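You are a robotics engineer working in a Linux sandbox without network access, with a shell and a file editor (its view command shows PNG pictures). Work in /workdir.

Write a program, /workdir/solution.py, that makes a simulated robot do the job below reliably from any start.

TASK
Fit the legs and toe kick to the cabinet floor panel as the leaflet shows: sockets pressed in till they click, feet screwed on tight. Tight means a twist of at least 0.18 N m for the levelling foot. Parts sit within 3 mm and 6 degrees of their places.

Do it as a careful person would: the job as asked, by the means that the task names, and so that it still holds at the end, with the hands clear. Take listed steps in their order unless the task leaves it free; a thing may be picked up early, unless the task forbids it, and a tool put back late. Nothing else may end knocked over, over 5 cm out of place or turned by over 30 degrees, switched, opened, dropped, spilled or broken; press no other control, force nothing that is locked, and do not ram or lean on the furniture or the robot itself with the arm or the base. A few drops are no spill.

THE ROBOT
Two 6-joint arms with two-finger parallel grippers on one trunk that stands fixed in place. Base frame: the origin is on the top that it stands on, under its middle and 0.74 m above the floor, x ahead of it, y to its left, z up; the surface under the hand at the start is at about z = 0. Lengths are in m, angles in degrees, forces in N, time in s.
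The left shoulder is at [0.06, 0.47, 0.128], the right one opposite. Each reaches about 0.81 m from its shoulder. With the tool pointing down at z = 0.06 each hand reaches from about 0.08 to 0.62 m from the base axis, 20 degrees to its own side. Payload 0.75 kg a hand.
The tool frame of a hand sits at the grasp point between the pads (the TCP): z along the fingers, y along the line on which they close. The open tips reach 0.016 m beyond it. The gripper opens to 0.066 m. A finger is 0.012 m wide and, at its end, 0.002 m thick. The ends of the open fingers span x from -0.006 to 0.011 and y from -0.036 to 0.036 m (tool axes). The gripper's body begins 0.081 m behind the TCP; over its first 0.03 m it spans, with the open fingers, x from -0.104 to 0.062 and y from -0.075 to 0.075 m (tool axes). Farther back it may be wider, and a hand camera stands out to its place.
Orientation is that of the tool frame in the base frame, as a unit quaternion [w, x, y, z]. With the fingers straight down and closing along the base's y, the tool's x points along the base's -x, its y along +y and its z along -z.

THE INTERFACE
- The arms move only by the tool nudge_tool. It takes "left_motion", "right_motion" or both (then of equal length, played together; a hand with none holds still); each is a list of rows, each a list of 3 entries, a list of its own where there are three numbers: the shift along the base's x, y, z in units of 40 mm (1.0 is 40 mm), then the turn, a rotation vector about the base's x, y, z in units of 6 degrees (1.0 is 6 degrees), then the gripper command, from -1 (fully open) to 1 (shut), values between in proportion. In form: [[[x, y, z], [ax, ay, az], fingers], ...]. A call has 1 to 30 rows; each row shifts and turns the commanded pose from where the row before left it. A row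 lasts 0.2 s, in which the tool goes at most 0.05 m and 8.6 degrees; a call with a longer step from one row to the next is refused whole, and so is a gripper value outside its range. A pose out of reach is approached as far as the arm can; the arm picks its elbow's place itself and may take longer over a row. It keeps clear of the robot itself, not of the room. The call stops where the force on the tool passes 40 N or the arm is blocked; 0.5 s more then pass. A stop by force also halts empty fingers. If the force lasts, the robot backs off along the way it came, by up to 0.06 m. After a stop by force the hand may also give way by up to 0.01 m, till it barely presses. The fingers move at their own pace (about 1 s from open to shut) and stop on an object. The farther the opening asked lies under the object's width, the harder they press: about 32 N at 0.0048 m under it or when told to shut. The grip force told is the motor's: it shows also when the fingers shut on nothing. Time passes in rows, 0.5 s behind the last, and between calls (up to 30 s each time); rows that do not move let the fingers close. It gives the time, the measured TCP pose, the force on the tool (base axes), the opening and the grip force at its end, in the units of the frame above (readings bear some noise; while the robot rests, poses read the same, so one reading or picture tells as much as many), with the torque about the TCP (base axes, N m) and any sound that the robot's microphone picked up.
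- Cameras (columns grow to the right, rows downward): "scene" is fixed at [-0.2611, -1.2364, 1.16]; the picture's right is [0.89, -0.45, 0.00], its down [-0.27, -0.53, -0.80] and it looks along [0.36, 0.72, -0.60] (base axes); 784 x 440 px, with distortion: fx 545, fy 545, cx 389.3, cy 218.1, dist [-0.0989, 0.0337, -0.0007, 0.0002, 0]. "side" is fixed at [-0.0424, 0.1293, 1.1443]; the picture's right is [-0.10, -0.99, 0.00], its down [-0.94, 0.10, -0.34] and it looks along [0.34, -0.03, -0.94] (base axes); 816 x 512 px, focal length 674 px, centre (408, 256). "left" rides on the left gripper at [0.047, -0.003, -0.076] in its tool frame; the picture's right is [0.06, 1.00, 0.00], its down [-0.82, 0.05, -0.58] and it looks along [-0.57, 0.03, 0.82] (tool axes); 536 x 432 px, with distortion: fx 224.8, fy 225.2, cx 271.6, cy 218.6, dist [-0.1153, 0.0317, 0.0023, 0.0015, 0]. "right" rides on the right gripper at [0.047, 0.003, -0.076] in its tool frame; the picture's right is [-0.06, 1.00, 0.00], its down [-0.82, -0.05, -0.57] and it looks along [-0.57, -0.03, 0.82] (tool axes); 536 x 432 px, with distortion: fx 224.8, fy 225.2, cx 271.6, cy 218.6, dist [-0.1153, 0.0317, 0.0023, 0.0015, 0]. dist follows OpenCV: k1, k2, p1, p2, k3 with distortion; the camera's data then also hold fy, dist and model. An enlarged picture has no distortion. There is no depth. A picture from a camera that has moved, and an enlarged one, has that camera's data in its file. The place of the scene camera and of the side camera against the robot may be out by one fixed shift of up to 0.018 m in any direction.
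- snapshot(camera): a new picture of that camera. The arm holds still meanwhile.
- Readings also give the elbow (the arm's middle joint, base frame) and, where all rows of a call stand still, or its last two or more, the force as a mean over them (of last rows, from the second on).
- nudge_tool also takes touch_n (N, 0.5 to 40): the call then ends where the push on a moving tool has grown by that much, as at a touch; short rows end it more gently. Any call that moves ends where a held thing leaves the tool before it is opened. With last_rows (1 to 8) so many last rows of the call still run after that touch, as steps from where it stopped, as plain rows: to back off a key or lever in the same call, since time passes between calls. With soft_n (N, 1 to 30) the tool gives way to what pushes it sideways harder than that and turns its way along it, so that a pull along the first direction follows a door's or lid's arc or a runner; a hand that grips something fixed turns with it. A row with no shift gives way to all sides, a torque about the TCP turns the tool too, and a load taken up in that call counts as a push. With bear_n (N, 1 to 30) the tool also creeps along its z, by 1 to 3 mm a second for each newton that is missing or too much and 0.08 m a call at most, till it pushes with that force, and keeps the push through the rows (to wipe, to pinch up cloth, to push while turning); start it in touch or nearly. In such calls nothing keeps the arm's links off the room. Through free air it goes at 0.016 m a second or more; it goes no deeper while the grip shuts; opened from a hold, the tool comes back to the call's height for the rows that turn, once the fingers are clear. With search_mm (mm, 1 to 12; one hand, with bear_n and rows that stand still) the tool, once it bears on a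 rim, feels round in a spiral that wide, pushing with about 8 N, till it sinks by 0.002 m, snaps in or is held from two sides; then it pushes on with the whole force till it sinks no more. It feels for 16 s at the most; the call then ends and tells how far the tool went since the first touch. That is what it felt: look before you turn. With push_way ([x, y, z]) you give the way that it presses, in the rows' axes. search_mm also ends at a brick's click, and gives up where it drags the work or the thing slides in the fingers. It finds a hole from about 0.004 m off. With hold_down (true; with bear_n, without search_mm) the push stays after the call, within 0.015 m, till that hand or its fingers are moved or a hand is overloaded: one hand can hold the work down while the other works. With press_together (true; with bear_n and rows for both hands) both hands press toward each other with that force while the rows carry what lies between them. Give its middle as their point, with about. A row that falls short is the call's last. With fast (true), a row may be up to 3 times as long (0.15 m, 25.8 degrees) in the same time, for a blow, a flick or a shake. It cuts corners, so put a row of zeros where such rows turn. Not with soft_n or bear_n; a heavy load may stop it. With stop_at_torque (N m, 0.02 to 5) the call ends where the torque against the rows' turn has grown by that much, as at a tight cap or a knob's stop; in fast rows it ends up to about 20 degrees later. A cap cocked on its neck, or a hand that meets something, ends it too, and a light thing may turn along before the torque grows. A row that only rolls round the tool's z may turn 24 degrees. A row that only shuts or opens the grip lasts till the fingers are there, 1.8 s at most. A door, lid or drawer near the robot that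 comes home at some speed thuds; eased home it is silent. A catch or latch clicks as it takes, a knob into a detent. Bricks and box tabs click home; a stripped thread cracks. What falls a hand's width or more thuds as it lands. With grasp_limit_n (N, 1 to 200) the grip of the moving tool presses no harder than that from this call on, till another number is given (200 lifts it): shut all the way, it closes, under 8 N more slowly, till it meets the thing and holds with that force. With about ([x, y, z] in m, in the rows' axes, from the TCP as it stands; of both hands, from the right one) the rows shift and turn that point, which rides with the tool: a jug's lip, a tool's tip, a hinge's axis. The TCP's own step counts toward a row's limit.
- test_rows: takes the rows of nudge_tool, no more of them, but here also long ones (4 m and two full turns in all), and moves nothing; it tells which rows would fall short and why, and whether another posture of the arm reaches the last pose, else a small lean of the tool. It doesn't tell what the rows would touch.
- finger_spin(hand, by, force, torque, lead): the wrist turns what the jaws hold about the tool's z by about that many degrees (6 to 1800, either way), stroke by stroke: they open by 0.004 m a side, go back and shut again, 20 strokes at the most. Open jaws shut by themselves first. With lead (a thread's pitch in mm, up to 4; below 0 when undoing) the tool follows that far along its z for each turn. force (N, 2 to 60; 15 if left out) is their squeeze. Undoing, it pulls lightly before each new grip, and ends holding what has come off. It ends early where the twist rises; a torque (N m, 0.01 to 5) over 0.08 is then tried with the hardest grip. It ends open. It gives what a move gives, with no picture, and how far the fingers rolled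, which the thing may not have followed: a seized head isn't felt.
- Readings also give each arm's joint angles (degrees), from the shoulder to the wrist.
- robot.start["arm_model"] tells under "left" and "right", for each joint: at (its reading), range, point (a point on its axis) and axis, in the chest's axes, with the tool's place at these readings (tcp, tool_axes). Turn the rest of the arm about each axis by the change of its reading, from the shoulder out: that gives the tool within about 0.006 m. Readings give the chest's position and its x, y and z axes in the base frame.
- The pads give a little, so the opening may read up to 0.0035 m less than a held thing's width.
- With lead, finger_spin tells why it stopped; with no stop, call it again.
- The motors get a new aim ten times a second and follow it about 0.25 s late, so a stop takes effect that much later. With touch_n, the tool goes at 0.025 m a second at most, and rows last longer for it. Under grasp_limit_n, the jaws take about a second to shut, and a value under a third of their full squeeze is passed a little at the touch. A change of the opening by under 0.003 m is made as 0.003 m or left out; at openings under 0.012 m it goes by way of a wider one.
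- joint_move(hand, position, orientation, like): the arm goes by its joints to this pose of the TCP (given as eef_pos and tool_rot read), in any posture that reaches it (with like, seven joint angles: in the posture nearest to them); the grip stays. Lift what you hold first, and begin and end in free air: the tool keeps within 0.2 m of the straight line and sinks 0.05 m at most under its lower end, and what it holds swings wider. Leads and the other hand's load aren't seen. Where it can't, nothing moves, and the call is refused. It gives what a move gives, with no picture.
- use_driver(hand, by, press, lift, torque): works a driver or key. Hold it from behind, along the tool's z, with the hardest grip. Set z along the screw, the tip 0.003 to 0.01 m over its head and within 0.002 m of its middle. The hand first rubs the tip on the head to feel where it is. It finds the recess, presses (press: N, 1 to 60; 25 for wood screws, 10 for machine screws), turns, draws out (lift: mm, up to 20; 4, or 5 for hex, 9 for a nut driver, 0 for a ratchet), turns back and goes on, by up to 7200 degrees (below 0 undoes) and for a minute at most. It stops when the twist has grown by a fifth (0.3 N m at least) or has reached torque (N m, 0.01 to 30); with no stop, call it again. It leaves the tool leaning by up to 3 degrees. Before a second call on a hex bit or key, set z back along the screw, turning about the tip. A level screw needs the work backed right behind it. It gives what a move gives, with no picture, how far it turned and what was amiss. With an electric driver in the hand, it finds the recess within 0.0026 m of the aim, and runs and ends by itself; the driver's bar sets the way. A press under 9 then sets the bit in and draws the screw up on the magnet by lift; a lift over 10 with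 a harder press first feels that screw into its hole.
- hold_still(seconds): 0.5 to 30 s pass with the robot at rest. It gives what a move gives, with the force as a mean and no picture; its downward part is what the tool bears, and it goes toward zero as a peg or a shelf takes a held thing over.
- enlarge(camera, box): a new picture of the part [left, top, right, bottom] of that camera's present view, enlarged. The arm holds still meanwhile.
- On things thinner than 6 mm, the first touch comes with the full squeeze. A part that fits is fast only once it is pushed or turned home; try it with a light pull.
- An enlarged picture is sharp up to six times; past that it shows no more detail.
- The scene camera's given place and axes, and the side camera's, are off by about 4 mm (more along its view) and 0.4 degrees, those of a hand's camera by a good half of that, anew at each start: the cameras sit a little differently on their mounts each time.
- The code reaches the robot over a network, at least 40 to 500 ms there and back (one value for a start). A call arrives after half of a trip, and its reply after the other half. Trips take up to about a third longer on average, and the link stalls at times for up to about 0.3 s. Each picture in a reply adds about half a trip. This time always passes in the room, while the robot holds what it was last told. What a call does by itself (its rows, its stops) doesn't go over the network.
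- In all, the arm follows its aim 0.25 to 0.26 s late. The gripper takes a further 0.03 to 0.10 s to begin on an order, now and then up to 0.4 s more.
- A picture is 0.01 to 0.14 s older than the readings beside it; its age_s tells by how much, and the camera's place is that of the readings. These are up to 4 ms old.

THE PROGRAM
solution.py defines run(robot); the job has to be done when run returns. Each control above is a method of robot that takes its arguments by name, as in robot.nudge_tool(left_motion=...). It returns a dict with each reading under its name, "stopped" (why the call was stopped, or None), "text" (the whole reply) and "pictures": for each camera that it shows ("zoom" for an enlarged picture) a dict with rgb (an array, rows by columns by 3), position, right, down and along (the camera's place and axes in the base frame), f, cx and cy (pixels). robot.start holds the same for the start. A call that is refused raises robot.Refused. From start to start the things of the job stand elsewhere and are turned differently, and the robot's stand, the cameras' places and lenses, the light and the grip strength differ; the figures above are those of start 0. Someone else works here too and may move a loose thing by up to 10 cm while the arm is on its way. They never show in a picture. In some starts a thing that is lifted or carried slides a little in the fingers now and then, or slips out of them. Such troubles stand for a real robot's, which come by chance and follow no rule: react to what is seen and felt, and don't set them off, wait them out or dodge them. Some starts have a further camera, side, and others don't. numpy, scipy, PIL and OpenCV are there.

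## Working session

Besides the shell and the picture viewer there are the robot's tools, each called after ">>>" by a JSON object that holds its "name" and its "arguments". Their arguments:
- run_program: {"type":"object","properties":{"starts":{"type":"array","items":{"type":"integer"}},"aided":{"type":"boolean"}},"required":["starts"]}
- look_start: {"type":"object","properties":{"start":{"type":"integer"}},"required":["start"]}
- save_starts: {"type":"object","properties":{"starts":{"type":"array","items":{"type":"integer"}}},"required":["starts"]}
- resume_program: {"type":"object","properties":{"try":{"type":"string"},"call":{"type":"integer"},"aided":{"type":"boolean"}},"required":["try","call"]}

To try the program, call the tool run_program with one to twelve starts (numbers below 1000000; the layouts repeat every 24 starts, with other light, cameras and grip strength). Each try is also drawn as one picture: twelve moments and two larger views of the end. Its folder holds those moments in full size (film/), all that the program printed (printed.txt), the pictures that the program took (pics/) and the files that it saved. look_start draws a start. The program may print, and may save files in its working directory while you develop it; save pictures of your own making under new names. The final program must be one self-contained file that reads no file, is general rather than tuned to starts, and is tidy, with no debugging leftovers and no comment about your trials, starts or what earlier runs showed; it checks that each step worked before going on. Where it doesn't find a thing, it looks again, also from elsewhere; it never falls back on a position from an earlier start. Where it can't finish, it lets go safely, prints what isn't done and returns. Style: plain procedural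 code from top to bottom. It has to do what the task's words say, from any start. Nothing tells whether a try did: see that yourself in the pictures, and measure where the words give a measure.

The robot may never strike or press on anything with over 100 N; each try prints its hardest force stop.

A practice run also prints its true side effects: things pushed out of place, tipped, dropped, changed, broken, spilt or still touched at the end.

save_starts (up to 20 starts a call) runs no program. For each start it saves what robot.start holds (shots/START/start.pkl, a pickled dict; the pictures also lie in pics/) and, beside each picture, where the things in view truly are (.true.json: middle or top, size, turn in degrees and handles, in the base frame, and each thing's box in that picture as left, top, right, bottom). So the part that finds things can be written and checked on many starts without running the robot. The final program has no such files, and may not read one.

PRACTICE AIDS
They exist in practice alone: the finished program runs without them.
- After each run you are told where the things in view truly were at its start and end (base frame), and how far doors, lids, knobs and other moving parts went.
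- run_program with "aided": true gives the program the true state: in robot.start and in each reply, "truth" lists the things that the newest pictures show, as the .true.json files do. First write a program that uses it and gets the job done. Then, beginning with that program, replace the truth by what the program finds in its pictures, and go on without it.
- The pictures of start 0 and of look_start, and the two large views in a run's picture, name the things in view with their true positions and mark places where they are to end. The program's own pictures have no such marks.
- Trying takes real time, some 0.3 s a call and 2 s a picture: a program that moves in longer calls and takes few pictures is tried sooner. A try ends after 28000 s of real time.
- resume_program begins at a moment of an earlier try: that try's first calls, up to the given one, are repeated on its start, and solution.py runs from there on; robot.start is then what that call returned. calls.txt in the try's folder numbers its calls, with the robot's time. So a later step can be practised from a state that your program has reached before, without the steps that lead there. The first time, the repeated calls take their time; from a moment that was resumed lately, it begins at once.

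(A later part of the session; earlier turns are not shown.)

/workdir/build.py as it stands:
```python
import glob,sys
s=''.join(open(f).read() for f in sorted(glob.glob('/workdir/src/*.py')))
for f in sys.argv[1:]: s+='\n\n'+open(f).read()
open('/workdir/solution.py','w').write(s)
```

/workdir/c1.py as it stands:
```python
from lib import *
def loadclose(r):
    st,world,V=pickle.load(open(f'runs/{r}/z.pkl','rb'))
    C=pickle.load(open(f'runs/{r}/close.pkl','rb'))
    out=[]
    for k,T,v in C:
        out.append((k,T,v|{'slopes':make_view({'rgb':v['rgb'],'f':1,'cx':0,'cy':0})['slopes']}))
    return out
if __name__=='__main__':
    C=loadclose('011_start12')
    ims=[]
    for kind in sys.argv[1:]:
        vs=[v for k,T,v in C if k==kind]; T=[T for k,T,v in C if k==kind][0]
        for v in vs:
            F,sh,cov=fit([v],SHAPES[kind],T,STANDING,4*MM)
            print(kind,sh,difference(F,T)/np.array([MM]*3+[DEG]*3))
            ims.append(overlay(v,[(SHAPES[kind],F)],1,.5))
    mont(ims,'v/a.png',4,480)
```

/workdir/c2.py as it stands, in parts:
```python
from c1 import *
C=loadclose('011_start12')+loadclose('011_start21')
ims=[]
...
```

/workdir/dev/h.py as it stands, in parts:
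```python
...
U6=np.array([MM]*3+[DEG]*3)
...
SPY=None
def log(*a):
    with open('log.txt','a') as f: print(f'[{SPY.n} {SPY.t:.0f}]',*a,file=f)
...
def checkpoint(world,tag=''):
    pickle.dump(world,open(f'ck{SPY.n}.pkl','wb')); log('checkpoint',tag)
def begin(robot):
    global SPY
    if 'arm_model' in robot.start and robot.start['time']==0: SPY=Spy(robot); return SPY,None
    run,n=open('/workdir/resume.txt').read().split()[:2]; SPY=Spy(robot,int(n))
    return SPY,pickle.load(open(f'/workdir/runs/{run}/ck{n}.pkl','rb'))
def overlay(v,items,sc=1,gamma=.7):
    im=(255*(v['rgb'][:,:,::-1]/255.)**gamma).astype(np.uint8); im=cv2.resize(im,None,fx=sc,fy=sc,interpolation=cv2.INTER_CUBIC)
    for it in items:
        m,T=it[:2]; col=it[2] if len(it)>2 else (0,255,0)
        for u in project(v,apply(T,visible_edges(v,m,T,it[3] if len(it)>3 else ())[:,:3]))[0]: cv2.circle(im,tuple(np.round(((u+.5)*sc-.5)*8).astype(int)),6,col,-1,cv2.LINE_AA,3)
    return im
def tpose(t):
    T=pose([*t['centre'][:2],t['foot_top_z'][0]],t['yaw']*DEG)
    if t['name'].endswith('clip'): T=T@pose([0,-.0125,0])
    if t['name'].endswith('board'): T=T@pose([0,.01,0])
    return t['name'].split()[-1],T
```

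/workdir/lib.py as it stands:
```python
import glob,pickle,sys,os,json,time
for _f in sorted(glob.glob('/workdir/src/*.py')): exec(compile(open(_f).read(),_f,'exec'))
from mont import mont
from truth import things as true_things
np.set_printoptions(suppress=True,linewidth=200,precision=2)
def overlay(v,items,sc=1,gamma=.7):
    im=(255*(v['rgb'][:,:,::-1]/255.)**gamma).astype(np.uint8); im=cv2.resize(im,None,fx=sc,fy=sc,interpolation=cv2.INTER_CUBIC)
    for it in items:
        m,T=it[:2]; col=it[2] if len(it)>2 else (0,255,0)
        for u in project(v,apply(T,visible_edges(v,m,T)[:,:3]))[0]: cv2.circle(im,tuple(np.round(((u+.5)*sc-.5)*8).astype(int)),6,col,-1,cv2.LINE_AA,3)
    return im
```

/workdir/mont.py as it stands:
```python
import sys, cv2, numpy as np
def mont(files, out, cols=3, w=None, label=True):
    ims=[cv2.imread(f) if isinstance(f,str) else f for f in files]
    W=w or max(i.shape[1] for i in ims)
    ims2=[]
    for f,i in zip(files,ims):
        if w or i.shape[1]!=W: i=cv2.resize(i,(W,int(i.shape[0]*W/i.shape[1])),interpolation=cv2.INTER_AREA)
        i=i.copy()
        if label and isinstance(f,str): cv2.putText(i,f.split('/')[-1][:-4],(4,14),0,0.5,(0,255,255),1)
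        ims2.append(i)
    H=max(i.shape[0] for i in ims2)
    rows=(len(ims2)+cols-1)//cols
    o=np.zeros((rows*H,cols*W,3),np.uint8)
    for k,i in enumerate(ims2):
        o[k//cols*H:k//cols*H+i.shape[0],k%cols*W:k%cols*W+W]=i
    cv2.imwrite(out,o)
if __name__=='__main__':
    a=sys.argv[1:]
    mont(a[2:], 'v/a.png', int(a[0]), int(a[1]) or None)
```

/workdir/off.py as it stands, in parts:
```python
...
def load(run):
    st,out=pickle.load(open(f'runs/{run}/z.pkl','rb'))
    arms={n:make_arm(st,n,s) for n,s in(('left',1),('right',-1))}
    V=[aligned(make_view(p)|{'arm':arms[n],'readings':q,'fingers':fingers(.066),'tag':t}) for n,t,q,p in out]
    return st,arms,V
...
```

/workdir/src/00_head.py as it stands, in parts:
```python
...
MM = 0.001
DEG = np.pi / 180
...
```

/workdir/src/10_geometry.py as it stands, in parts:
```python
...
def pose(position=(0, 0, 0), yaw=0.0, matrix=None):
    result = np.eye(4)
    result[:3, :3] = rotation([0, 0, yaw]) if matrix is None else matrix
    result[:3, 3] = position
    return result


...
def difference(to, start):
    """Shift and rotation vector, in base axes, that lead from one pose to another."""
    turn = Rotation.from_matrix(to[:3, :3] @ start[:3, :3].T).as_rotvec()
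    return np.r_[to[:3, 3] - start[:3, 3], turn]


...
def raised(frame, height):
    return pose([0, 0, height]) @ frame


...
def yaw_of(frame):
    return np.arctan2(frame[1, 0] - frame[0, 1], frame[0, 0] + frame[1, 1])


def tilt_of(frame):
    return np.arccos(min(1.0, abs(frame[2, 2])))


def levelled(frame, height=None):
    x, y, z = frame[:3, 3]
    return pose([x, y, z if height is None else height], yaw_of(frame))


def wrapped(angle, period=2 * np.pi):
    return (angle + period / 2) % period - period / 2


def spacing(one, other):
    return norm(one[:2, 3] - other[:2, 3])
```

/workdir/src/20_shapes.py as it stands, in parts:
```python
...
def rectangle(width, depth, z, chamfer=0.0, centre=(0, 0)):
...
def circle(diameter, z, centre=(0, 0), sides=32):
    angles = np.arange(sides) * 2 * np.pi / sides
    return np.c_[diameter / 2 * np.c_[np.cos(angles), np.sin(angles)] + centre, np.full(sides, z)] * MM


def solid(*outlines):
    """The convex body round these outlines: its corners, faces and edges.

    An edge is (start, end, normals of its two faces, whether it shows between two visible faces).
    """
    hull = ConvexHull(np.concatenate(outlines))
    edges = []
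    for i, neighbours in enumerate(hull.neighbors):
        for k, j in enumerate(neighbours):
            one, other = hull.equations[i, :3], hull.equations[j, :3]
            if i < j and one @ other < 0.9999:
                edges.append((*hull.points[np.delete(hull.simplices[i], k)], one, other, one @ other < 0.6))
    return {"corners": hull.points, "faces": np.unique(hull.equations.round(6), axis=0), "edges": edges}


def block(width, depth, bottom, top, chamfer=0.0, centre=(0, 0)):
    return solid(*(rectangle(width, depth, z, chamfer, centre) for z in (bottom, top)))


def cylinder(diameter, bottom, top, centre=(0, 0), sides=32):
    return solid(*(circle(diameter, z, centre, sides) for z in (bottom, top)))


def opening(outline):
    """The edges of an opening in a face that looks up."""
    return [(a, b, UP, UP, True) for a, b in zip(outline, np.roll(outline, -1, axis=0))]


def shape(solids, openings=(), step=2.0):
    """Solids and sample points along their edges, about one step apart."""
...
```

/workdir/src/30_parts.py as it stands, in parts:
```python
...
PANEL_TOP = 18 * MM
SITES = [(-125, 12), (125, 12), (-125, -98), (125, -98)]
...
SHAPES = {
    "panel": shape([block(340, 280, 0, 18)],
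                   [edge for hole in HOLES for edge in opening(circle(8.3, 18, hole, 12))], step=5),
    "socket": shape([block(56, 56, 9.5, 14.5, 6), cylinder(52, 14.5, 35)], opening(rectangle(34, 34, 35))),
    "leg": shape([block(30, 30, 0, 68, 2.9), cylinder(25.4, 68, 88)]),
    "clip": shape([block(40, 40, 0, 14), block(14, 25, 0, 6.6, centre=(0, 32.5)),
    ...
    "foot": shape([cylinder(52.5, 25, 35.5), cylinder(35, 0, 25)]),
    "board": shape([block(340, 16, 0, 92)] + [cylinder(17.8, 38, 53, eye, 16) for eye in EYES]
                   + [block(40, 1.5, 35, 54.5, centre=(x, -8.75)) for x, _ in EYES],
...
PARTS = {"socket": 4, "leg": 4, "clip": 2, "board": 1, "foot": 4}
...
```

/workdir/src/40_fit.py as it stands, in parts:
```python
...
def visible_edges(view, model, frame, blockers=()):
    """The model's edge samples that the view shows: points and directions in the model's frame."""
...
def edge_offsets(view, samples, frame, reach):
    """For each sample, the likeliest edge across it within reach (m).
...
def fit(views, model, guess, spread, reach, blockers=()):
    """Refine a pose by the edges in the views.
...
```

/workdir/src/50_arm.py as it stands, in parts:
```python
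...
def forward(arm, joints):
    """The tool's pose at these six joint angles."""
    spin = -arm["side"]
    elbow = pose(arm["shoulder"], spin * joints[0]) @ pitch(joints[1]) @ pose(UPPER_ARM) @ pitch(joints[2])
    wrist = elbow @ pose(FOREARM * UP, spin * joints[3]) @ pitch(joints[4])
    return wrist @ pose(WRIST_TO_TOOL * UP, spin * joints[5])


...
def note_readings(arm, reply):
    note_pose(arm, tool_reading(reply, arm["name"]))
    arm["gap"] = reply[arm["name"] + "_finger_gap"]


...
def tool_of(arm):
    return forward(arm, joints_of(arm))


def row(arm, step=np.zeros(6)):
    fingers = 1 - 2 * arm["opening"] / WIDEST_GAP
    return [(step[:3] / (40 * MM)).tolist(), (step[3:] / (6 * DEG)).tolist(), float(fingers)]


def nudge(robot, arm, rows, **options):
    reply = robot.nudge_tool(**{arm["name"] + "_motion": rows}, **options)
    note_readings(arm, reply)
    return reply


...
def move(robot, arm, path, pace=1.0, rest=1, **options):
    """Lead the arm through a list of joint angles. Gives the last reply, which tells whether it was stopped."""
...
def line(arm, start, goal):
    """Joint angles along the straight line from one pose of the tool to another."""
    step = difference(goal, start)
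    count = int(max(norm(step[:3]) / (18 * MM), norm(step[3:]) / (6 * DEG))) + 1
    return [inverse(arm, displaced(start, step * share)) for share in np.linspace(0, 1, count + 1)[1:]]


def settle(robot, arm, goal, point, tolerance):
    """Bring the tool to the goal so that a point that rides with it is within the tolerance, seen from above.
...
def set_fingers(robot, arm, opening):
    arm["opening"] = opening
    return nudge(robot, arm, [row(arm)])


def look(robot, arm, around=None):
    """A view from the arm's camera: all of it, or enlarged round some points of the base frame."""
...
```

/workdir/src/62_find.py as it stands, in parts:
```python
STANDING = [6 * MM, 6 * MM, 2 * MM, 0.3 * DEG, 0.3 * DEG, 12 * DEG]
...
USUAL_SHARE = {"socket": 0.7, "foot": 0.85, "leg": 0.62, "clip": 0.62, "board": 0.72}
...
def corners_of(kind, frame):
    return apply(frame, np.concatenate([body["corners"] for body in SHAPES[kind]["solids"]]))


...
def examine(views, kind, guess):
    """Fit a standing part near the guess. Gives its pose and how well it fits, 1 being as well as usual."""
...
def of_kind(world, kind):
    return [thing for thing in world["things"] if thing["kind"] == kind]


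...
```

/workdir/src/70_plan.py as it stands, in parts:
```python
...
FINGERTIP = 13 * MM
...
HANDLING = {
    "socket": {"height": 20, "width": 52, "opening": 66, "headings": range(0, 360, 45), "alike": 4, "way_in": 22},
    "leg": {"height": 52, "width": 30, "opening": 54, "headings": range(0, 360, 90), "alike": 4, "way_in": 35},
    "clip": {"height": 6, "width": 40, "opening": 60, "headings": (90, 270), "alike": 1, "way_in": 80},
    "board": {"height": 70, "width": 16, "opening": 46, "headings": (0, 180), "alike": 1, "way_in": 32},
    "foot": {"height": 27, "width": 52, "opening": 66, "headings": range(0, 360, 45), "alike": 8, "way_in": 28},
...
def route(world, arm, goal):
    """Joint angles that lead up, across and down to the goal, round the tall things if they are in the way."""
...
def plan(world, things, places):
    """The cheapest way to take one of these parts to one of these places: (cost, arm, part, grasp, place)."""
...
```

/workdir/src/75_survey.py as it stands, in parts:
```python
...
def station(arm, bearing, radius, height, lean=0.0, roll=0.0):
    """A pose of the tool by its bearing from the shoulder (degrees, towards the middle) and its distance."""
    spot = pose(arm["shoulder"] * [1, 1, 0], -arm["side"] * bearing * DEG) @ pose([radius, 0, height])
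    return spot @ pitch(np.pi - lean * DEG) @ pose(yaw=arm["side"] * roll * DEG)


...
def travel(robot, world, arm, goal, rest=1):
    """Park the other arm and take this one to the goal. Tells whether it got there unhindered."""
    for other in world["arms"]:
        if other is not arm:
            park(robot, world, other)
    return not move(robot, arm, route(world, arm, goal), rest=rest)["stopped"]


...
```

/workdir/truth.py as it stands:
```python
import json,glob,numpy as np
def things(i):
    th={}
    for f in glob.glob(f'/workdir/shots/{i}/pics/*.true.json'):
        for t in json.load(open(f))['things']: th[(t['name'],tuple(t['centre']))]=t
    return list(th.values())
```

View /workdir/v/a.png

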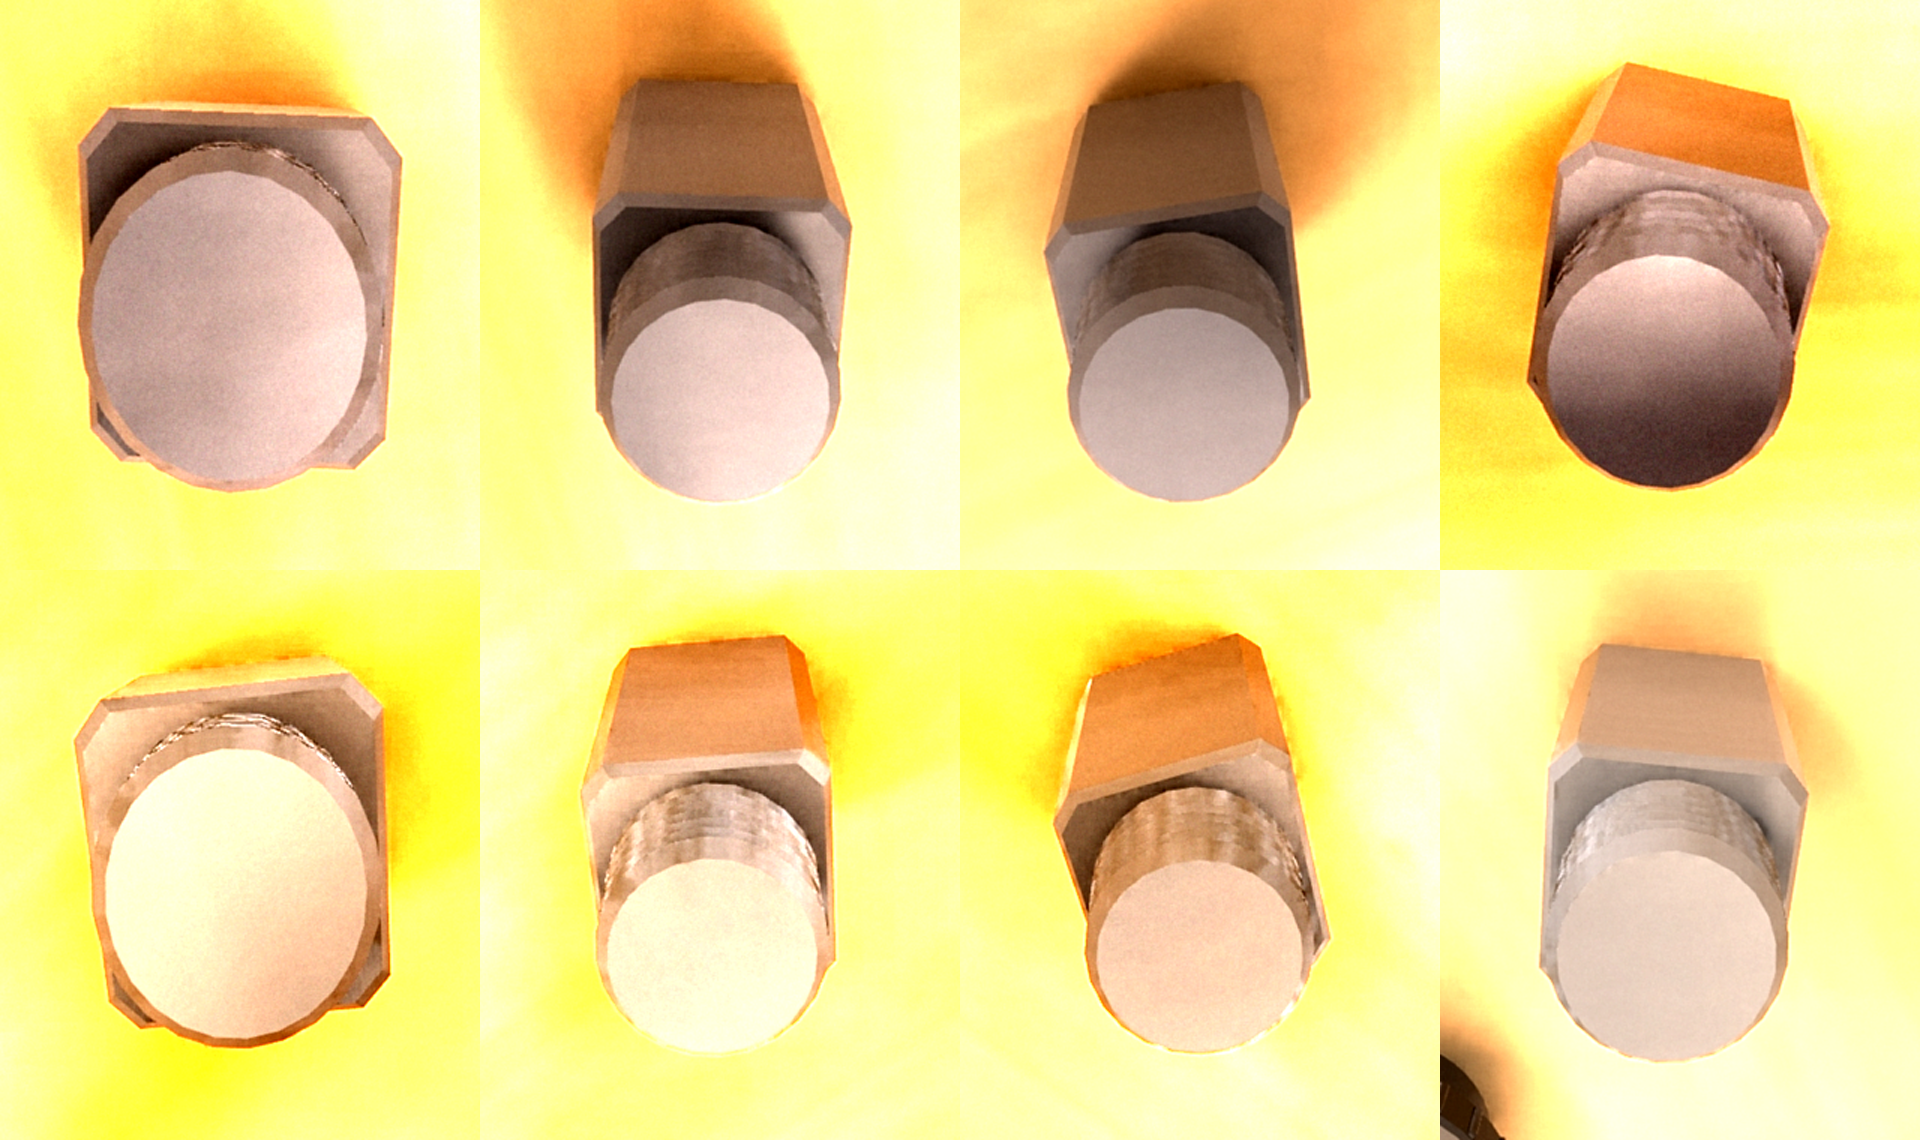

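```bash
cd /workdir && sed -i 's/one @ other < 0.6))/one @ other < 0.85))/' src/20_shapes.py && cat > c3.py <<'E'
from c1 import *
C=loadclose('011_start12')+loadclose('011_start21')
U=np.array([MM]*3+[DEG]*3)
def leg(w,c,sh,ch,d,dt,hc,top,cb): return shape([solid(rectangle(w-2*cb,w-2*cb,0,c-.6*cb),rectangle(w,w,cb,c),rectangle(w,w,sh-ch,c),rectangle(w-2*ch,w-2*ch,sh,c-.6*ch)),solid(circle(d,sh,sides=24),circle(d,top-hc,sides=24),circle(dt,top,sides=24))],step=1.5)
def socket(w,c,z0,z1,d,top,m,ch): return shape([solid(rectangle(w,w,z0,c),rectangle(w,w,z1-ch,c),rectangle(w-2*ch,w-2*ch,z1,c-.6*ch)),cylinder(d,z1,top)],opening(rectangle(m,m,top)))
def foot(d,z0,z1,ch): return shape([solid(circle(d,z0),circle(d,z1-ch),circle(d-2*ch,z1)),cylinder(35,0,z0)])
def clip(w,h,aw,al,ah,pd,py,ph,pt,ptd,m): return shape([block(w,w,0,h),block(aw,al-20,0,ah,centre=(0,10+al/2)),solid(circle(pd,ah,(0,py),12),circle(pd,ph,(0,py),12),circle(ptd,pt,(0,py),12))],opening(rectangle(m,m,h)),step=1.5)
P={'leg':(leg,[30,3,68,1,26,23,2,88,1]),'socket':(socket,[56,6,9.5,14.5,52,35,34,1]),'foot':(foot,[52,25,36,1]),'clip':(clip,[40,14,14,45,6.6,7.8,38,24,30,3,31])}
for kind in sys.argv[1:]:
    f,p=P[kind]; p=np.array(p,float)
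    vs=[v for k,T,v in C if k==kind]; Ts=[T for k,T,v in C if k==kind]
    Ts=[levelled(fit([v],f(*p),T,STANDING,4*MM)[0],0) for v,T in zip(vs,Ts)]
    def score(p,refit=False):
        m=f(*p); s=0
        for i,(v,T) in enumerate(zip(vs,Ts)):
            F,sh,_=fit([v],m,T,np.array([2,2,.7,.2,.2,3])*U,1.2*MM)
            if refit: Ts[i]=levelled(F,0)
            o,t,_,w=edge_offsets(v,visible_edges(v,m,F),F,.8*MM)
            s+=np.mean(t*np.exp(-(o/w*.8/.2)**2/2))
        return s/len(vs)
    best=score(p,True); print(kind,best)
    for step in (1,.5,.25):
        for j in range(len(p)):
            for d in (step,-step):
                while True:
                    q=p.copy(); q[j]+=d
                    if q[j]<=0.1: break
                    try: s=score(q)
                    except Exception: break
                    if s<=best+.001: break
                    best,p=s,q
        best=score(p,True); print(p,best,flush=True)
E
(timeout 560 python c3.py leg foot > /tmp/a.txt &  timeout 560 python c3.py socket clip >/tmp/b.txt; wait); cat /tmp/a.txt /tmp/b.txt
```

```text
leg 0.5726254684496994
[30.  3. 66.  1. 26. 23.  2. 89.  4.] 0.6530028629860831
[30.   3.  66.   1.  25.5 23.   2.  89.   4. ] 0.6579094054375833
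[30.    3.   66.25  1.   25.5  23.    2.   89.    4.  ] 0.6592104670691387
foot 0.44477328947274003
[53. 25. 36.  1.] 0.667491042439533
[53. 25. 36.  1.] 0.666226362747107
[53.   24.75 36.    1.  ] 0.6686943949631308
socket 0.6227350830115592
[56.   6.   8.5 14.5 53.  34.  34.   1. ] 0.7642985948092109
[56.   6.   8.5 14.5 53.  34.  34.   1. ] 0.7641314789873307
[56.   6.   8.5 14.5 53.  34.  34.   1. ] 0.76418562893287
clip 0.8165420732644344
[40.  14.  14.  45.   7.6  7.8 38.  24.  31.   3.  31. ] 0.8256938755137682
[40.  14.  14.  44.5  7.6  7.8 38.  24.  30.5  3.  31. ] 0.8347144811057359
[39.75 14.25 14.   44.    7.6   7.8  38.   24.   30.5   3.   31.  ] 0.8548192117654997
```

```bash
cd /workdir && python -c "
from lib import *
st,w,V=pickle.load(open('runs/011_start12/z.pkl','rb'))
seen=set()
for t in st['truth']:
    if t['name'] not in seen: print(t); seen.add(t['name'])
print(st.keys())
"; cat runs/011_start12/calls.txt | head -12 | cut -c1-200; ls pics v start0/pics
```

```text
{'name': 'cabinet floor panel', 'centre': [0.378, 0.046, 0.009], 'size': [0.34, 0.28, 0.018], 'yaw': -89.0, 'tilt': 0, 'foot_top_z': [0.0, 0.018]}
{'name': 'square leg', 'centre': [0.119, -0.212, 0.044], 'size': [0.03, 0.03, 0.088], 'yaw': -106.0, 'tilt': 0, 'foot_top_z': [0.0, 0.088]}
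{'name': 'toe kick clip', 'centre': [0.121, 0.148, 0.015], 'size': [0.04, 0.065, 0.03], 'yaw': 148.0, 'tilt': 0, 'foot_top_z': [0.0, 0.03]}
{'name': 'toe kick board', 'centre': [0.38, 0.47, 0.056], 'size': [0.34, 0.036, 0.092], 'yaw': 0.0, 'tilt': 0, 'foot_top_z': [0.01, 0.102]}
{'name': 'leg socket', 'centre': [0.054, 0.254, 0.018], 'size': [0.056, 0.056, 0.035], 'yaw': -173.0, 'tilt': 0, 'foot_top_z': [0.0, 0.035]}
{'name': 'levelling foot', 'centre': [0.378, -0.378, 0.018], 'size': [0.053, 0.053, 0.036], 'yaw': 25.0, 'tilt': 0, 'foot_top_z': [0.0, 0.036]}
dict_keys(['stopped', 'text', 'time', 'left_eef_pos', 'left_tool_rot', 'left_ft_force', 'left_ft_torque', 'left_finger_gap', 'left_finger_force', 'left_joint angles', 'left_elbow', 'right_eef_pos', 'right_tool_rot', 'right_ft_force', 'right_ft_torque', 'right_finger_gap', 'right_finger_force', 'right_joint angles', 'right_elbow', 'chest position', 'chest axes', 'truth', 'pictures', 'arm_model'])
1 2.2 s nudge_tool
2 5.8 s nudge_tool
3 5.9 s enlarge
4 13.0 s nudge_tool
5 13.8 s nudge_tool
6 13.9 s enlarge
7 18.4 s nudge_tool
8 18.5 s enlarge
9 22.7 s nudge_tool
10 22.8 s enlarge
11 26.9 s nudge_tool
12 27.0 s enlarge
pics:

start0/pics:
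000_left.json
000_left.png
000_right.json
000_right.png
000_scene.json
000_scene.png
000_side.json
000_side.png

v:
a.png
b.png
board.png
clip.png
foot.png
leg.png
socket.png
```

```bash
cd /workdir && python - <<'E'
import re
s=open('src/30_parts.py').read()
a=s.index('    "socket": shape'); b=s.index('    "board": shape')
s=s[:a]+'''    "socket": shape([solid(rectangle(56, 56, 9.5, 6), rectangle(56, 56, 14.5, 6), rectangle(54, 54, 15.5, 5.4)),
                     cylinder(52.6, 15.5, 35)], opening(rectangle(34, 34, 35))),
    "leg": shape([solid(rectangle(24, 24, 0, 1.2), rectangle(30, 30, 3, 3), rectangle(30, 30, 65, 3),
                        rectangle(28, 28, 66, 2.4)), solid(circle(25.7, 66), circle(25.7, 86), circle(23, 88))]),
    "clip": shape([block(40, 40, 0, 14), block(14, 24.5, 0, 7.3, centre=(0, 32.25)),
                   solid(circle(7.8, 7.3, (0, 38), 12), circle(7.8, 24, (0, 38), 12), circle(3, 30, (0, 38), 12))],
                  opening(rectangle(31, 31, 14))),
    "foot": shape([solid(circle(53, 25), circle(53, 35), circle(51, 36)), cylinder(35, 0, 25)]),
'''+s[b:]
open('src/30_parts.py','w').write(s)
E
cat > src/80_handle.py <<'E'


# ---------------------------------------------------------------- taking and carrying

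def blockers_near(world, frame, *spared):
    """The parts that may hide something at this place, as fit takes them."""
    return [(SHAPES[thing["kind"]]["solids"], thing["pose"], 1.5 * MM) for thing in world["things"]
            if thing["kind"] in PARTS and spacing(thing["pose"], frame) < 0.3 and all(thing is not own for own in spared)]


def nearest_turn(kind, frame, like):
    """Of the poses in which a part looks the same, the one that is turned most like another."""
    turn = yaw_of(inv(like) @ frame)
    period = 2 * np.pi / HANDLING[kind]["alike"]
    return frame @ pose(yaw=(0 if kind == "foot" else wrapped(turn, period)) - turn)


def height_of(kind):
    return corners_of(kind, pose())[:, 2].max()


def go_straight(robot, arm, goal, pace=0.6, rest=1):
    return not move(robot, arm, line(arm, tool_of(arm), goal), pace, rest)["stopped"]


def view_of(robot, world, arm, thing):
    """An enlarged view of a part, with the parts round it marked as hiding it."""
    view = look(robot, arm, corners_of(thing["kind"], thing["pose"]))
    return view | {"blockers": view["blockers"] + blockers_near(world, thing["pose"], thing)}


def check_load(robot, world, arm):
    """Measure how the part sits in the hand. Gives how well it fits there, 1 being as well as usual."""
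    thing = arm["load"]
    thing["pose"] = tool_of(arm) @ thing["hold"]
    view = view_of(robot, world, arm, thing)
    frame, share, _ = fit([view], SHAPES[thing["kind"]], tool_of(arm) @ thing["hold"], [3 * MM] * 3 + [2 * DEG] * 3, 4 * MM)
    thing["pose"], thing["hold"] = frame, inv(tool_of(arm)) @ frame
    return share / USUAL_SHARE[thing["kind"]], view
E
cat > dev/e2.py <<'E'
def rel(a,b): return difference(a,b)/U6
def truth_near(T,kind):
    c=[tpose(t)[1:]+(t,) for t in SPY.truth if t['name'].endswith(kind)]
    if not c: return None
    F,t=min(c,key=lambda x:spacing(x[0],T)); return t['centre'],t['yaw'],t['tilt'],t['foot_top_z']
NP=[0]
def save(v,items,tag):
    cv2.imwrite(f'o{SPY.n:03d}_{tag}.png',overlay(v,items,1,.6))
def pick(robot,world,arm,thing,grasp):
    kind=thing['kind']; H=HANDLING[kind]; arm['opening']=H['opening']*MM
    up=height_of(kind)-H['height']*MM+22*MM
    travel(robot,world,arm,raised(thing['pose']@grasp,up),rest=2)
    v=view_of(robot,world,arm,thing)
    F,q=examine([v],kind,thing['pose']); F=nearest_turn(kind,F,thing['pose']); log('seen',kind,q,rel(F,thing['pose']))
    thing['pose']=levelled(F); goal=thing['pose']@grasp
    go_straight(robot,arm,goal); log(' down',rel(tool_of(arm),goal))
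    ok=settle(robot,arm,goal,[0,0,FINGERTIP],.8*MM); log(' settled',ok,rel(tool_of(arm),goal))
    r=set_fingers(robot,arm,0); log(' gap',arm['gap']/MM,r[arm['name']+'_finger_force'],rel(tool_of(arm),goal))
    thing['hold']=inv(tool_of(arm))@thing['pose']; arm['load']=thing
def state(arm,place,tag):
    r=SPY.last; n=arm['name']
    log(' ',tag,rel(tool_of(arm)@arm['load']['hold'],place),'F',np.array(r[n+'_ft_force']),'gap',round(arm['gap']/MM,1))
def site_pose(world,i,z,yaw=0): return world['panel']['pose']@pose([SITES[i][0]*MM,SITES[i][1]*MM,PANEL_TOP+z*MM],yaw)
def bring(robot,world,arm,place,over,off=(0,0)):
    th=arm['load']; h0=th['hold']
    travel(robot,world,arm,raised(place,over+12*MM)@inv(th['hold']),rest=2)
    q,v=check_load(robot,world,arm); log(' load',q,rel(th['hold'],h0),truth_near(th['pose'],th['kind']))
    save(v,[(SHAPES[th['kind']],th['pose'])],'held')
    v=look(robot,arm); P=world['panel']['pose']; B=blockers_near(world,P)
    F,sh,cov=fit([v],SHAPES['panel'],P,np.array([3,3,1,.2,.2,1])*U6,4*MM,B)
    local=F@inv(P)@place; log(' panel',sh,rel(local,place),np.sqrt(np.diag(cov))/U6)
    save(v,[(SHAPES['panel'],F,(0,255,0),B)],'panel')
    place=pose([off[0]*MM,off[1]*MM,0])@pose(local[:3,3],yaw_of(local))
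    goal=raised(place,over+2*MM)@inv(th['hold'])
    go_straight(robot,arm,goal); state(arm,place,'near')
    ok=settle(robot,arm,goal,th['hold'][:3,3],.4*MM); state(arm,place,f'settled {ok}')
    return place
def release(robot,world,arm,place):
    th=arm['load']; set_fingers(robot,arm,HANDLING[th['kind']]['opening']*MM); state(arm,place,'open')
    arm['load']=None; th['pose']=place
    go_straight(robot,arm,raised(tool_of(arm),45*MM),rest=2)
    v=view_of(robot,world,arm,th); F,sh,_=fit([v],SHAPES[th['kind']],place,np.array([3,3,5,3,3,3])*U6,6*MM)
    log(' after',sh,rel(F,place),truth_near(place,th['kind']),truth_near(place,'panel')); save(v,[(SHAPES[th['kind']],F)],'after')
def run(robot):
    robot,world=begin(robot)
    for n,off in enumerate(((0,0),(1.5,0),(0,0),(0,2.5))):
        free=[i for i in range(4) if all(t['site']!=i for t in of_kind(world,'socket'))]
        places=[site_pose(world,i,-9.5,k*np.pi/2) for i in free for k in range(4)]
        p=plan(world,[t for t in of_kind(world,'socket') if t['site'] is None],places)
        if p[0]==np.inf: log('no plan'); break
        cost,arm,th,g,place=p; log('plan',cost,arm['name'],tilt_of(g)/DEG,place[:3,3])
        pick(robot,world,arm,th,g)
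        nominal=place
        place=bring(robot,world,arm,place,9.5*MM,off)
        checkpoint(world,'over')
        for f in (5,10,20,30):
            r=nudge(robot,arm,[row(arm)]*10,bear_n=f,push_way=[0,0,-1]); state(arm,place,f'bear {f}')
            if 'click' in r['text']: break
        else:
            r=nudge(robot,arm,[row(arm)]*2,bear_n=30,search_mm=4,push_way=[0,0,-1]); state(arm,place,f'search')
        release(robot,world,arm,nominal)
        th['site']=min(free,key=lambda i:spacing(site_pose(world,i,0),place))
        checkpoint(world,'done')
E
python build.py dev/h.py dev/e2.py; echo "011_start12 68" > resume.txt
```

```text
(no output)
```

>>> {"name": "resume_program", "arguments": {"try": "011_start12", "call": 68, "aided": true}}

```text
start 12: the program ran to its end; ended at 354 s after 104 calls; force stops 0; side effects: none; picture: runs/012_start12/film.png
truly, at the start (base frame, m): cabinet floor panel middle [0.378, 0.046, 0.009], turned -89.0 degrees; square leg middle [0.119, -0.212, 0.044], turned -106.0 degrees; square leg middle [0.437, -0.233, 0.044], turned -72.0 degrees; square leg middle [0.18, -0.051, 0.044], turned 76.0 degrees; square leg middle [0.397, -0.179, 0.044], turned 0.0 degrees; toe kick clip middle [0.121, 0.148, 0.015], turned 148.0 degrees; toe kick clip middle [0.533, 0.318, 0.015], turned -27.0 degrees; toe kick board middle [0.38, 0.47, 0.056], turned 0.0 degrees; leg socket middle [0.054, 0.254, 0.018], turned -173.0 degrees; levelling foot middle [0.378, -0.378, 0.018], turned 25.0 degrees; leg socket middle [0.231, 0.279, 0.018], turned -86.0 degrees; levelling foot middle [0.204, -0.317, 0.018], turned -162.0 degrees; leg socket middle [0.373, 0.361, 0.018], turned 110.0 degrees; levelling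 foot middle [0.284, -0.195, 0.018], turned -101.0 degrees; leg socket middle [0.324, 0.577, 0.018], turned 115.0 degrees; levelling foot middle [0.579, -0.357, 0.018], turned -176.0 degrees
truly, at the end (base frame, m): cabinet floor panel middle [0.38, 0.041, 0.009], turned -88.0 degrees; square leg middle [0.119, -0.212, 0.044], turned -106.0 degrees; square leg middle [0.437, -0.233, 0.044], turned -72.0 degrees; square leg middle [0.18, -0.051, 0.044], turned 76.0 degrees; square leg middle [0.397, -0.179, 0.044], turned 0.0 degrees; toe kick clip middle [0.121, 0.148, 0.015], turned 148.0 degrees; toe kick clip middle [0.533, 0.318, 0.015], turned -27.0 degrees; toe kick board middle [0.38, 0.47, 0.056], turned 0.0 degrees; leg socket middle [0.284, -0.087, 0.029], turned -178.0 degrees; levelling foot middle [0.378, -0.378, 0.018], turned 25.0 degrees; leg socket middle [0.277, 0.164, 0.03], turned -88.0 degrees; levelling foot middle [0.204, -0.317, 0.018], turned -162.0 degrees; leg socket middle [0.387, 0.157, 0.036], turned 95.0 degrees; levelling foot middle [0.284, -0.195, 0.018], turned -101.0 degrees; leg socket middle [0.4, -0.088, 0.036], turned 90.0 degrees; levelling foot middle [0.579, -0.357, 0.018], turned -176.0 degrees
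```

```bash
cd /workdir && cat runs/012_start12/log.txt | cut -c1-420
```

```text
[68 142] plan 0.0005581655695051457 left 0.0 [0.38 0.17 0.01]
[71 150] seen socket 1.0979555341420115 [-0.16  0.11  0.83  0.05  0.24 -0.35]
[72 151]  down [-0.09  0.61 -0.58  0.06 -0.05 -0.02]
[72 151]  settled True [-0.09  0.61 -0.58  0.06 -0.05 -0.02]
[73 152]  gap 51.8 32.4 [-0.89  0.63 -0.77  0.2   0.04 -0.02]
[75 158]  load 1.0506286684983206 [ 0.5   0.43 -0.21  0.04  0.63 -0.85] ([0.385, 0.17, 0.044], 92.0, 0, [0.027, 0.062])
[76 158]  panel 0.9958735746198528 [ 0.18  0.23  0.31  0.   -0.02  0.02] [0.49 0.17 0.45 0.15 0.17 0.2 ]
[77 159]   near [ 2.5   3.36 11.29 -0.14  0.07  0.6 ] F [ 1.4 -3.   3.6] gap 51.8
[84 166]   settled True [-0.03 -0.13 11.21  0.17  0.2  -0.27] F [-7.3  6.5 -0.1] gap 51.8
[84 166] checkpoint over
[85 169]   call nudge_tool {'bear_n': 5} | left joints allow a turn about the tool's z of: [170.0, -170.0]
[85 169]   bear 5 [ 2.05 -2.24  9.45 -0.25 -0.26 -0.26] F [-3.5  4.2  5.2] gap 51.8
[86 171]   call nudge_tool {'bear_n': 10} | left joints allow a turn about the tool's z of: [170.0, -170.0]
[86 171]   bear 10 [ 2.39 -2.62  9.44 -0.4  -0.32 -0.26] F [-1.7  1.4 12.9] gap 51.8
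[87 174]   call nudge_tool {'bear_n': 20} | left joints allow a turn about the tool's z of: [170.0, -170.0]
[87 174]   bear 20 [ 4.23 -4.46  9.58 -0.86 -0.88 -0.37] F [-2.4  2.8 21.7] gap 51.8
[88 176]   call nudge_tool {'bear_n': 30} | left joints allow a turn about the tool's z of: [170.0, -170.0]
[88 176]   bear 30 [ 6.21 -6.37  9.22 -1.47 -1.5  -0.25] F [-2.4  1.9 34.7] gap 51.8
[89 193]   call nudge_tool {'bear_n': 30, 'search_mm': 4} | left joints allow a turn about the tool's z of: [170.0, -170.0] the left tool went since the first touch: [-0.0008, -0.001, 0.0002]
[89 193]   search [ 5.67 -7.21  9.71 -0.84 -1.88  0.48] F [4.2 1.7 9.5] gap 51.8
[90 195]   open [ 6.09 -7.17 10.21 -0.99 -1.94  0.39] F [ 0.1  0.6 -0.4] gap 65.9
[92 197]  after 0.16051009342334466 [ 0.26  0.15  0.15 -0.18  0.63  1.04] ([0.387, 0.162, 0.036], 95.0, 0, [0.018, 0.053]) ([0.378, 0.046, 0.009], -89.0, 0, [0.0, 0.018])
[92 197] checkpoint done
[92 197] plan 0.0042988417551699494 left 0.0 [0.27 0.17 0.01]
[94 202] seen socket 1.1198695030450732 [ 0.45 -0.05  1.4   0.09 -0.01 -0.12]
[95 203]  down [ 0.8   2.84  1.09  0.07 -0.05  0.1 ]
[102 210]  settled True [ 0.39  0.78 -1.01 -0.55  0.3   0.09]
[103 212]  gap 51.8 33.1 [ 0.17 -0.58 -0.6  -0.96  0.57  0.19]
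[105 217]  load 1.0786516055054745 [ 0.56 -0.75 -0.35  1.26  0.47 -0.85] ([0.275, 0.168, 0.041], -87.0, 1, [0.023, 0.06])
[106 217]  panel 0.972767688756534 [-0.07  0.19  0.35  0.02 -0.02 -0.05] [0.31 0.3  0.46 0.17 0.17 0.13]
[107 218]   near [ 1.01  0.51 11.4  -0.32  0.36 -0.21] F [1.1 0.6 2.5] gap 51.8
[111 222]   settled True [-0.33 -0.12  9.92 -0.35  0.62  0.04] F [-1.5  1.1  1.1] gap 51.8
[111 222] checkpoint over
[112 225]   call nudge_tool {'bear_n': 5} | left joints allow a turn about the tool's z of: [180.0, -160.0]
[112 225]   bear 5 [ 0.25 -1.28  9.39 -0.64  0.49  0.04] F [0.8 1.1 8.4] gap 51.8
[113 227]   call nudge_tool {'bear_n': 10} | left joints allow a turn about the tool's z of: [180.0, -160.0]
[113 227]   bear 10 [ 0.42 -1.29  9.27 -0.68  0.38  0.04] F [ 0.3  0.9 12. ] gap 51.8
[114 230]   call nudge_tool {'bear_n': 20} | left joints allow a turn about the tool's z of: [180.0, -160.0]
[114 230]   bear 20 [ 0.77 -1.78  9.23 -1.02  0.14  0.  ] F [-2.2  2.7 23.4] gap 51.8
[115 232]   call nudge_tool {'bear_n': 30} | left joints allow a turn about the tool's z of: [180.0, -160.0]
[115 232]   bear 30 [ 0.81 -1.96  9.11 -1.17  0.07  0.  ] F [-3.5  3.9 33.9] gap 51.8
[116 242]   call nudge_tool {'bear_n': 30, 'search_mm': 4} | left joints allow a turn about the tool's z of: [180.0, -160.0] the left tool went since the first touch: [-0.0039, 0.0049, -0.0055] stopped in row 2 (left hand): it sank and bears again, or is held from two sides; the commanded pose is now the measured one
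[116 242]   search [-0.46 -0.59  4.24 -7.71 -4.57  0.26] F [0.7 1.6 0.3] gap 51.8
[117 243]   open [ 2.35  0.64  4.88 -7.65 -4.72  0.32] F [0.  1.3 0.9] gap 65.9
[119 245]  after 0.7803483708584417 [-0.09 -0.65  4.21 -4.84 -1.72  0.15] ([0.276, 0.169, 0.03], -88.0, 6, [0.009, 0.051]) ([0.378, 0.045, 0.009], -88.0, 0, [0.0, 0.018])
[119 245] checkpoint done
[119 245] plan 1.057116485927913 left 7.999999999999981 [ 0.28 -0.08  0.01]
[121 250] seen socket 1.0842107773286969 [ 0.11 -0.11  0.06 -0.05  0.06  0.  ]
[122 251]  down [ 1.12  1.37  0.46 -0.45  0.1   0.02]
[124 253]  settled True [-0.11  0.76 -0.94 -0.44  0.09  0.03]
[125 255]  gap 51.4 32.9 [-0.71 -0.15 -0.57 -0.79  0.19 -0.55]
[128 262]  load 1.106669468094069 [ 0.54 -0.89 -0.1   0.92 -0.8   0.47] ([0.281, -0.081, 0.036], -178.0, 1, [0.018, 0.054])
[129 262]  panel 0.9677537537110495 [ 0.08 -0.74  0.07 -0.   -0.    0.03] [0.85 0.4  0.45 0.19 0.19 0.51]
[130 264]   near [ 0.79  1.61  9.94  0.29 -0.1  -0.13] F [  6.8 -11.7  -0.2] gap 51.4
[138 272]   settled False [ 0.12  0.13 10.61  0.29 -0.44 -0.34] F [ 3.1 -7.2 -0.6] gap 51.4
[138 272] checkpoint over
[139 274]   call nudge_tool {'bear_n': 5} | left joints allow a turn about the tool's z of: [150.0, -190.0]
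[139 274]   bear 5 [ 1.38 -0.2   7.66 -0.27 -0.68 -0.07] F [  3.5 -11.4   7.3] gap 51.4
[140 277]   call nudge_tool {'bear_n': 10} | left joints allow a turn about the tool's z of: [150.0, -190.0]
[140 277]   bear 10 [ 1.64 -0.23  6.33 -0.67 -0.77  0.11] F [ 1.6 -5.1 12.2] gap 51.4
[141 279]   call nudge_tool {'bear_n': 20} | left joints allow a turn about the tool's z of: [150.0, -190.0]
[141 279]   bear 20 [ 2.28 -1.89  1.84 -1.8  -1.11  0.4 ] F [-1.1  2.3 22.4] gap 51.4
[142 282]   call nudge_tool {'bear_n': 30} | left joints allow a turn about the tool's z of: [150.0, -190.0]
[142 282]   bear 30 [ 3.18 -5.52  1.79 -2.86 -1.22  0.41] F [-0.9  1.3 33.6] gap 51.4
[143 289]   call nudge_tool {'bear_n': 30, 'search_mm': 4} | left joints allow a turn about the tool's z of: [150.0, -190.0] the left tool went since the first touch: [-0.0018, 0.0023, 0.0013] heard: snap stopped in row 2 (left hand): it sank and bears again, or is held from two sides; the commanded pose is now the measured one
[143 289]   search [ 3.04 -5.2   3.51 -6.8  -3.42  0.08] F [-4.   8.2 -2.8] gap 51.4
[144 290]   open [ 3.75 -4.09  3.88 -6.38 -3.66 -0.11] F [-4.6 12.7 -0.2] gap 65.5
[146 292]  after 0.3019769120272538 [ 1.59 -2.05  1.03 -0.17 -2.01  0.21] ([0.284, -0.086, 0.029], -178.0, 4, [0.009, 0.049]) ([0.379, 0.041, 0.009], -88.0, 0, [0.0, 0.018])
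[146 292] checkpoint done
[146 292] plan 3.9100169349604545 left 15.999999999999993 [ 0.39 -0.08  0.01]
[149 301] seen socket 1.0154056406328087 [ 0.38  0.41  1.53  0.05  0.08 -0.31]
[150 302]  down [ 0.4   0.18 -1.32  0.02  0.14 -0.24]
[150 302]  settled True [ 0.4   0.18 -1.32  0.02  0.14 -0.24]
[151 304]  gap 51.8 32.7 [ 1.12  0.28 -0.15  0.19 -0.26 -0.22]
[154 313]  load 1.1216509569680932 [-0.93  0.82  0.64  0.12  0.4  -0.63] ([0.395, -0.079, 0.04], 92.0, 2, [0.022, 0.059])
[155 313]  panel 0.1932877630172741 [ 1.2   0.06  0.22 -0.01 -0.02  0.12] [1.88 2.95 0.87 0.2  0.19 0.94]
[156 314]   near [ 0.29  2.16  9.15 -0.01  0.44  0.12] F [ 10.6 -20.4   3.6] gap 51.8
[164 322]   settled False [-0.6   1.99  9.35  0.5   0.12  0.1 ] F [-1.7  3.6 -3.5] gap 51.8
[164 322] checkpoint over
[165 325]   call nudge_tool {'bear_n': 5} | left joints allow a turn about the tool's z of: [190.0, -150.0]
[165 325]   bear 5 [ 1.86 -2.09  9.19 -1.   -0.94 -0.05] F [  9.  -15.3   8.3] gap 51.8
[166 328]   call nudge_tool {'bear_n': 10} | left joints allow a turn about the tool's z of: [190.0, -150.0]
[166 328]   bear 10 [ 2.71 -3.68  9.18 -1.67 -1.43 -0.1 ] F [ 4.8 -8.9 11.7] gap 51.8
[167 330]   call nudge_tool {'bear_n': 20} | left joints allow a turn about the tool's z of: [190.0, -150.0]
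[167 330]   bear 20 [ 5.08 -7.76  9.78 -3.19 -2.48 -0.15] F [-1.9  1.  21.8] gap 51.8
[168 333]   call nudge_tool {'bear_n': 30} | left joints allow a turn about the tool's z of: [190.0, -150.0]
[168 333]   bear 30 [  9.71 -15.11   9.33  -5.02  -4.07  -0.37] F [-2.9  3.2 31.8] gap 51.8
[169 350]   call nudge_tool {'bear_n': 30, 'search_mm': 4} | left joints allow a turn about the tool's z of: [190.0, -150.0] the left tool went since the first touch: [-0.0009, -0.0008, 0.0003]
[169 350]   search [  7.37 -14.14   9.47  -2.32  -1.57  -0.51] F [-8.7 15.4 10.4] gap 51.8
[170 351]   open [  9.16 -11.43   9.99  -2.26  -1.71  -0.37] F [-9.  15.2 -2. ] gap 65.9
[172 353]  after 0.15421499178661627 [ 1.93  0.77  2.73 -0.02 -0.66 -0.02] ([0.4, -0.088, 0.036], 90.0, 0, [0.018, 0.053]) ([0.38, 0.041, 0.009], -88.0, 0, [0.0, 0.018])
[172 353] checkpoint done
```

```bash
cd /workdir && cat > dev/e3.py <<'E'
def run(robot):
    robot,world=begin(robot); rng=np.random.default_rng(0); D=[]
    arms=world['arms']
    for arm in arms: move(robot,arm,route(world,arm,station(arm,10,.42,.2,0,20)),rest=2)
    Q=[a['readings'].copy() for a in arms]; nom=[a|{'shoulder':a['given_shoulder']} for a in arms]
    steps=[.15]*8+[-.15]*14+[.3]*8+[-.3]*8+[.6,.6,.6,-.6,-.6,-.6,-.6,2,2,-2,-2,2,-2,0,0]
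    for s in steps:
        kw={}
        for i,a in enumerate(arms):
            q=Q[i]+s*DEG*np.array([1,1,1,1,1,1])*(1 if i==0 else np.array([1,-1,1,-1,1,-1]))
            kw[a['name']+'_motion']=[row(a,difference(forward(nom[i],q),forward(nom[i],Q[i]))),row(a),row(a)]; Q[i]=q
        r=robot.nudge_tool(**kw)
        for a in arms: note_readings(a,r)
        D.append([(Q[i].copy(),a['readings'].copy(),r[a['name']+'_ft_force'],r[a['name']+'_ft_torque'],r[a['name']+'_joint angles']) for i,a in enumerate(arms)])
    log(r['text'],[k for k in r])
    pickle.dump((nom,D),open('k.pkl','wb'))
E
python build.py dev/h.py dev/e3.py; echo "011_start12 68" > resume.txt; python mont.py 3 536 runs/012_start12/o*_held.png runs/012_start12/o1[14]*_after.png runs/012_start12/o*_panel.png
```

```text
(no output)
```

>>> {"name": "resume_program", "arguments": {"try": "011_start12", "call": 68}}

```text
start 12: the program ran to its end; ended at 212 s after 55 calls; force stops 0; side effects: none; picture: runs/013_start12/film.png
truly, at the start (base frame, m): cabinet floor panel middle [0.378, 0.046, 0.009], turned -89.0 degrees; square leg middle [0.119, -0.212, 0.044], turned -106.0 degrees; square leg middle [0.437, -0.233, 0.044], turned -72.0 degrees; square leg middle [0.18, -0.051, 0.044], turned 76.0 degrees; square leg middle [0.397, -0.179, 0.044], turned 0.0 degrees; toe kick clip middle [0.121, 0.148, 0.015], turned 148.0 degrees; toe kick clip middle [0.533, 0.318, 0.015], turned -27.0 degrees; toe kick board middle [0.38, 0.47, 0.056], turned 0.0 degrees; leg socket middle [0.054, 0.254, 0.018], turned -173.0 degrees; levelling foot middle [0.378, -0.378, 0.018], turned 25.0 degrees; leg socket middle [0.231, 0.279, 0.018], turned -86.0 degrees; levelling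 foot middle [0.204, -0.317, 0.018], turned -162.0 degrees; leg socket middle [0.373, 0.361, 0.018], turned 110.0 degrees; levelling foot middle [0.284, -0.195, 0.018], turned -101.0 degrees; leg socket middle [0.324, 0.577, 0.018], turned 115.0 degrees; levelling foot middle [0.579, -0.357, 0.018], turned -176.0 degrees
truly, at the end (base frame, m): cabinet floor panel middle [0.378, 0.046, 0.009], turned -89.0 degrees; square leg middle [0.119, -0.212, 0.044], turned -106.0 degrees; square leg middle [0.437, -0.233, 0.044], turned -72.0 degrees; square leg middle [0.18, -0.051, 0.044], turned 76.0 degrees; square leg middle [0.397, -0.179, 0.044], turned 0.0 degrees; toe kick clip middle [0.121, 0.148, 0.015], turned 148.0 degrees; toe kick clip middle [0.533, 0.318, 0.015], turned -27.0 degrees; toe kick board middle [0.38, 0.47, 0.056], turned 0.0 degrees; leg socket middle [0.054, 0.254, 0.018], turned -173.0 degrees; levelling foot middle [0.378, -0.378, 0.018], turned 25.0 degrees; leg socket middle [0.231, 0.279, 0.018], turned -86.0 degrees; levelling foot middle [0.204, -0.317, 0.018], turned -162.0 degrees; leg socket middle [0.373, 0.361, 0.018], turned 110.0 degrees; levelling foot middle [0.284, -0.195, 0.018], turned -101.0 degrees; leg socket middle [0.324, 0.577, 0.018], turned 115.0 degrees; levelling foot middle [0.579, -0.357, 0.018], turned -176.0 degrees
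```

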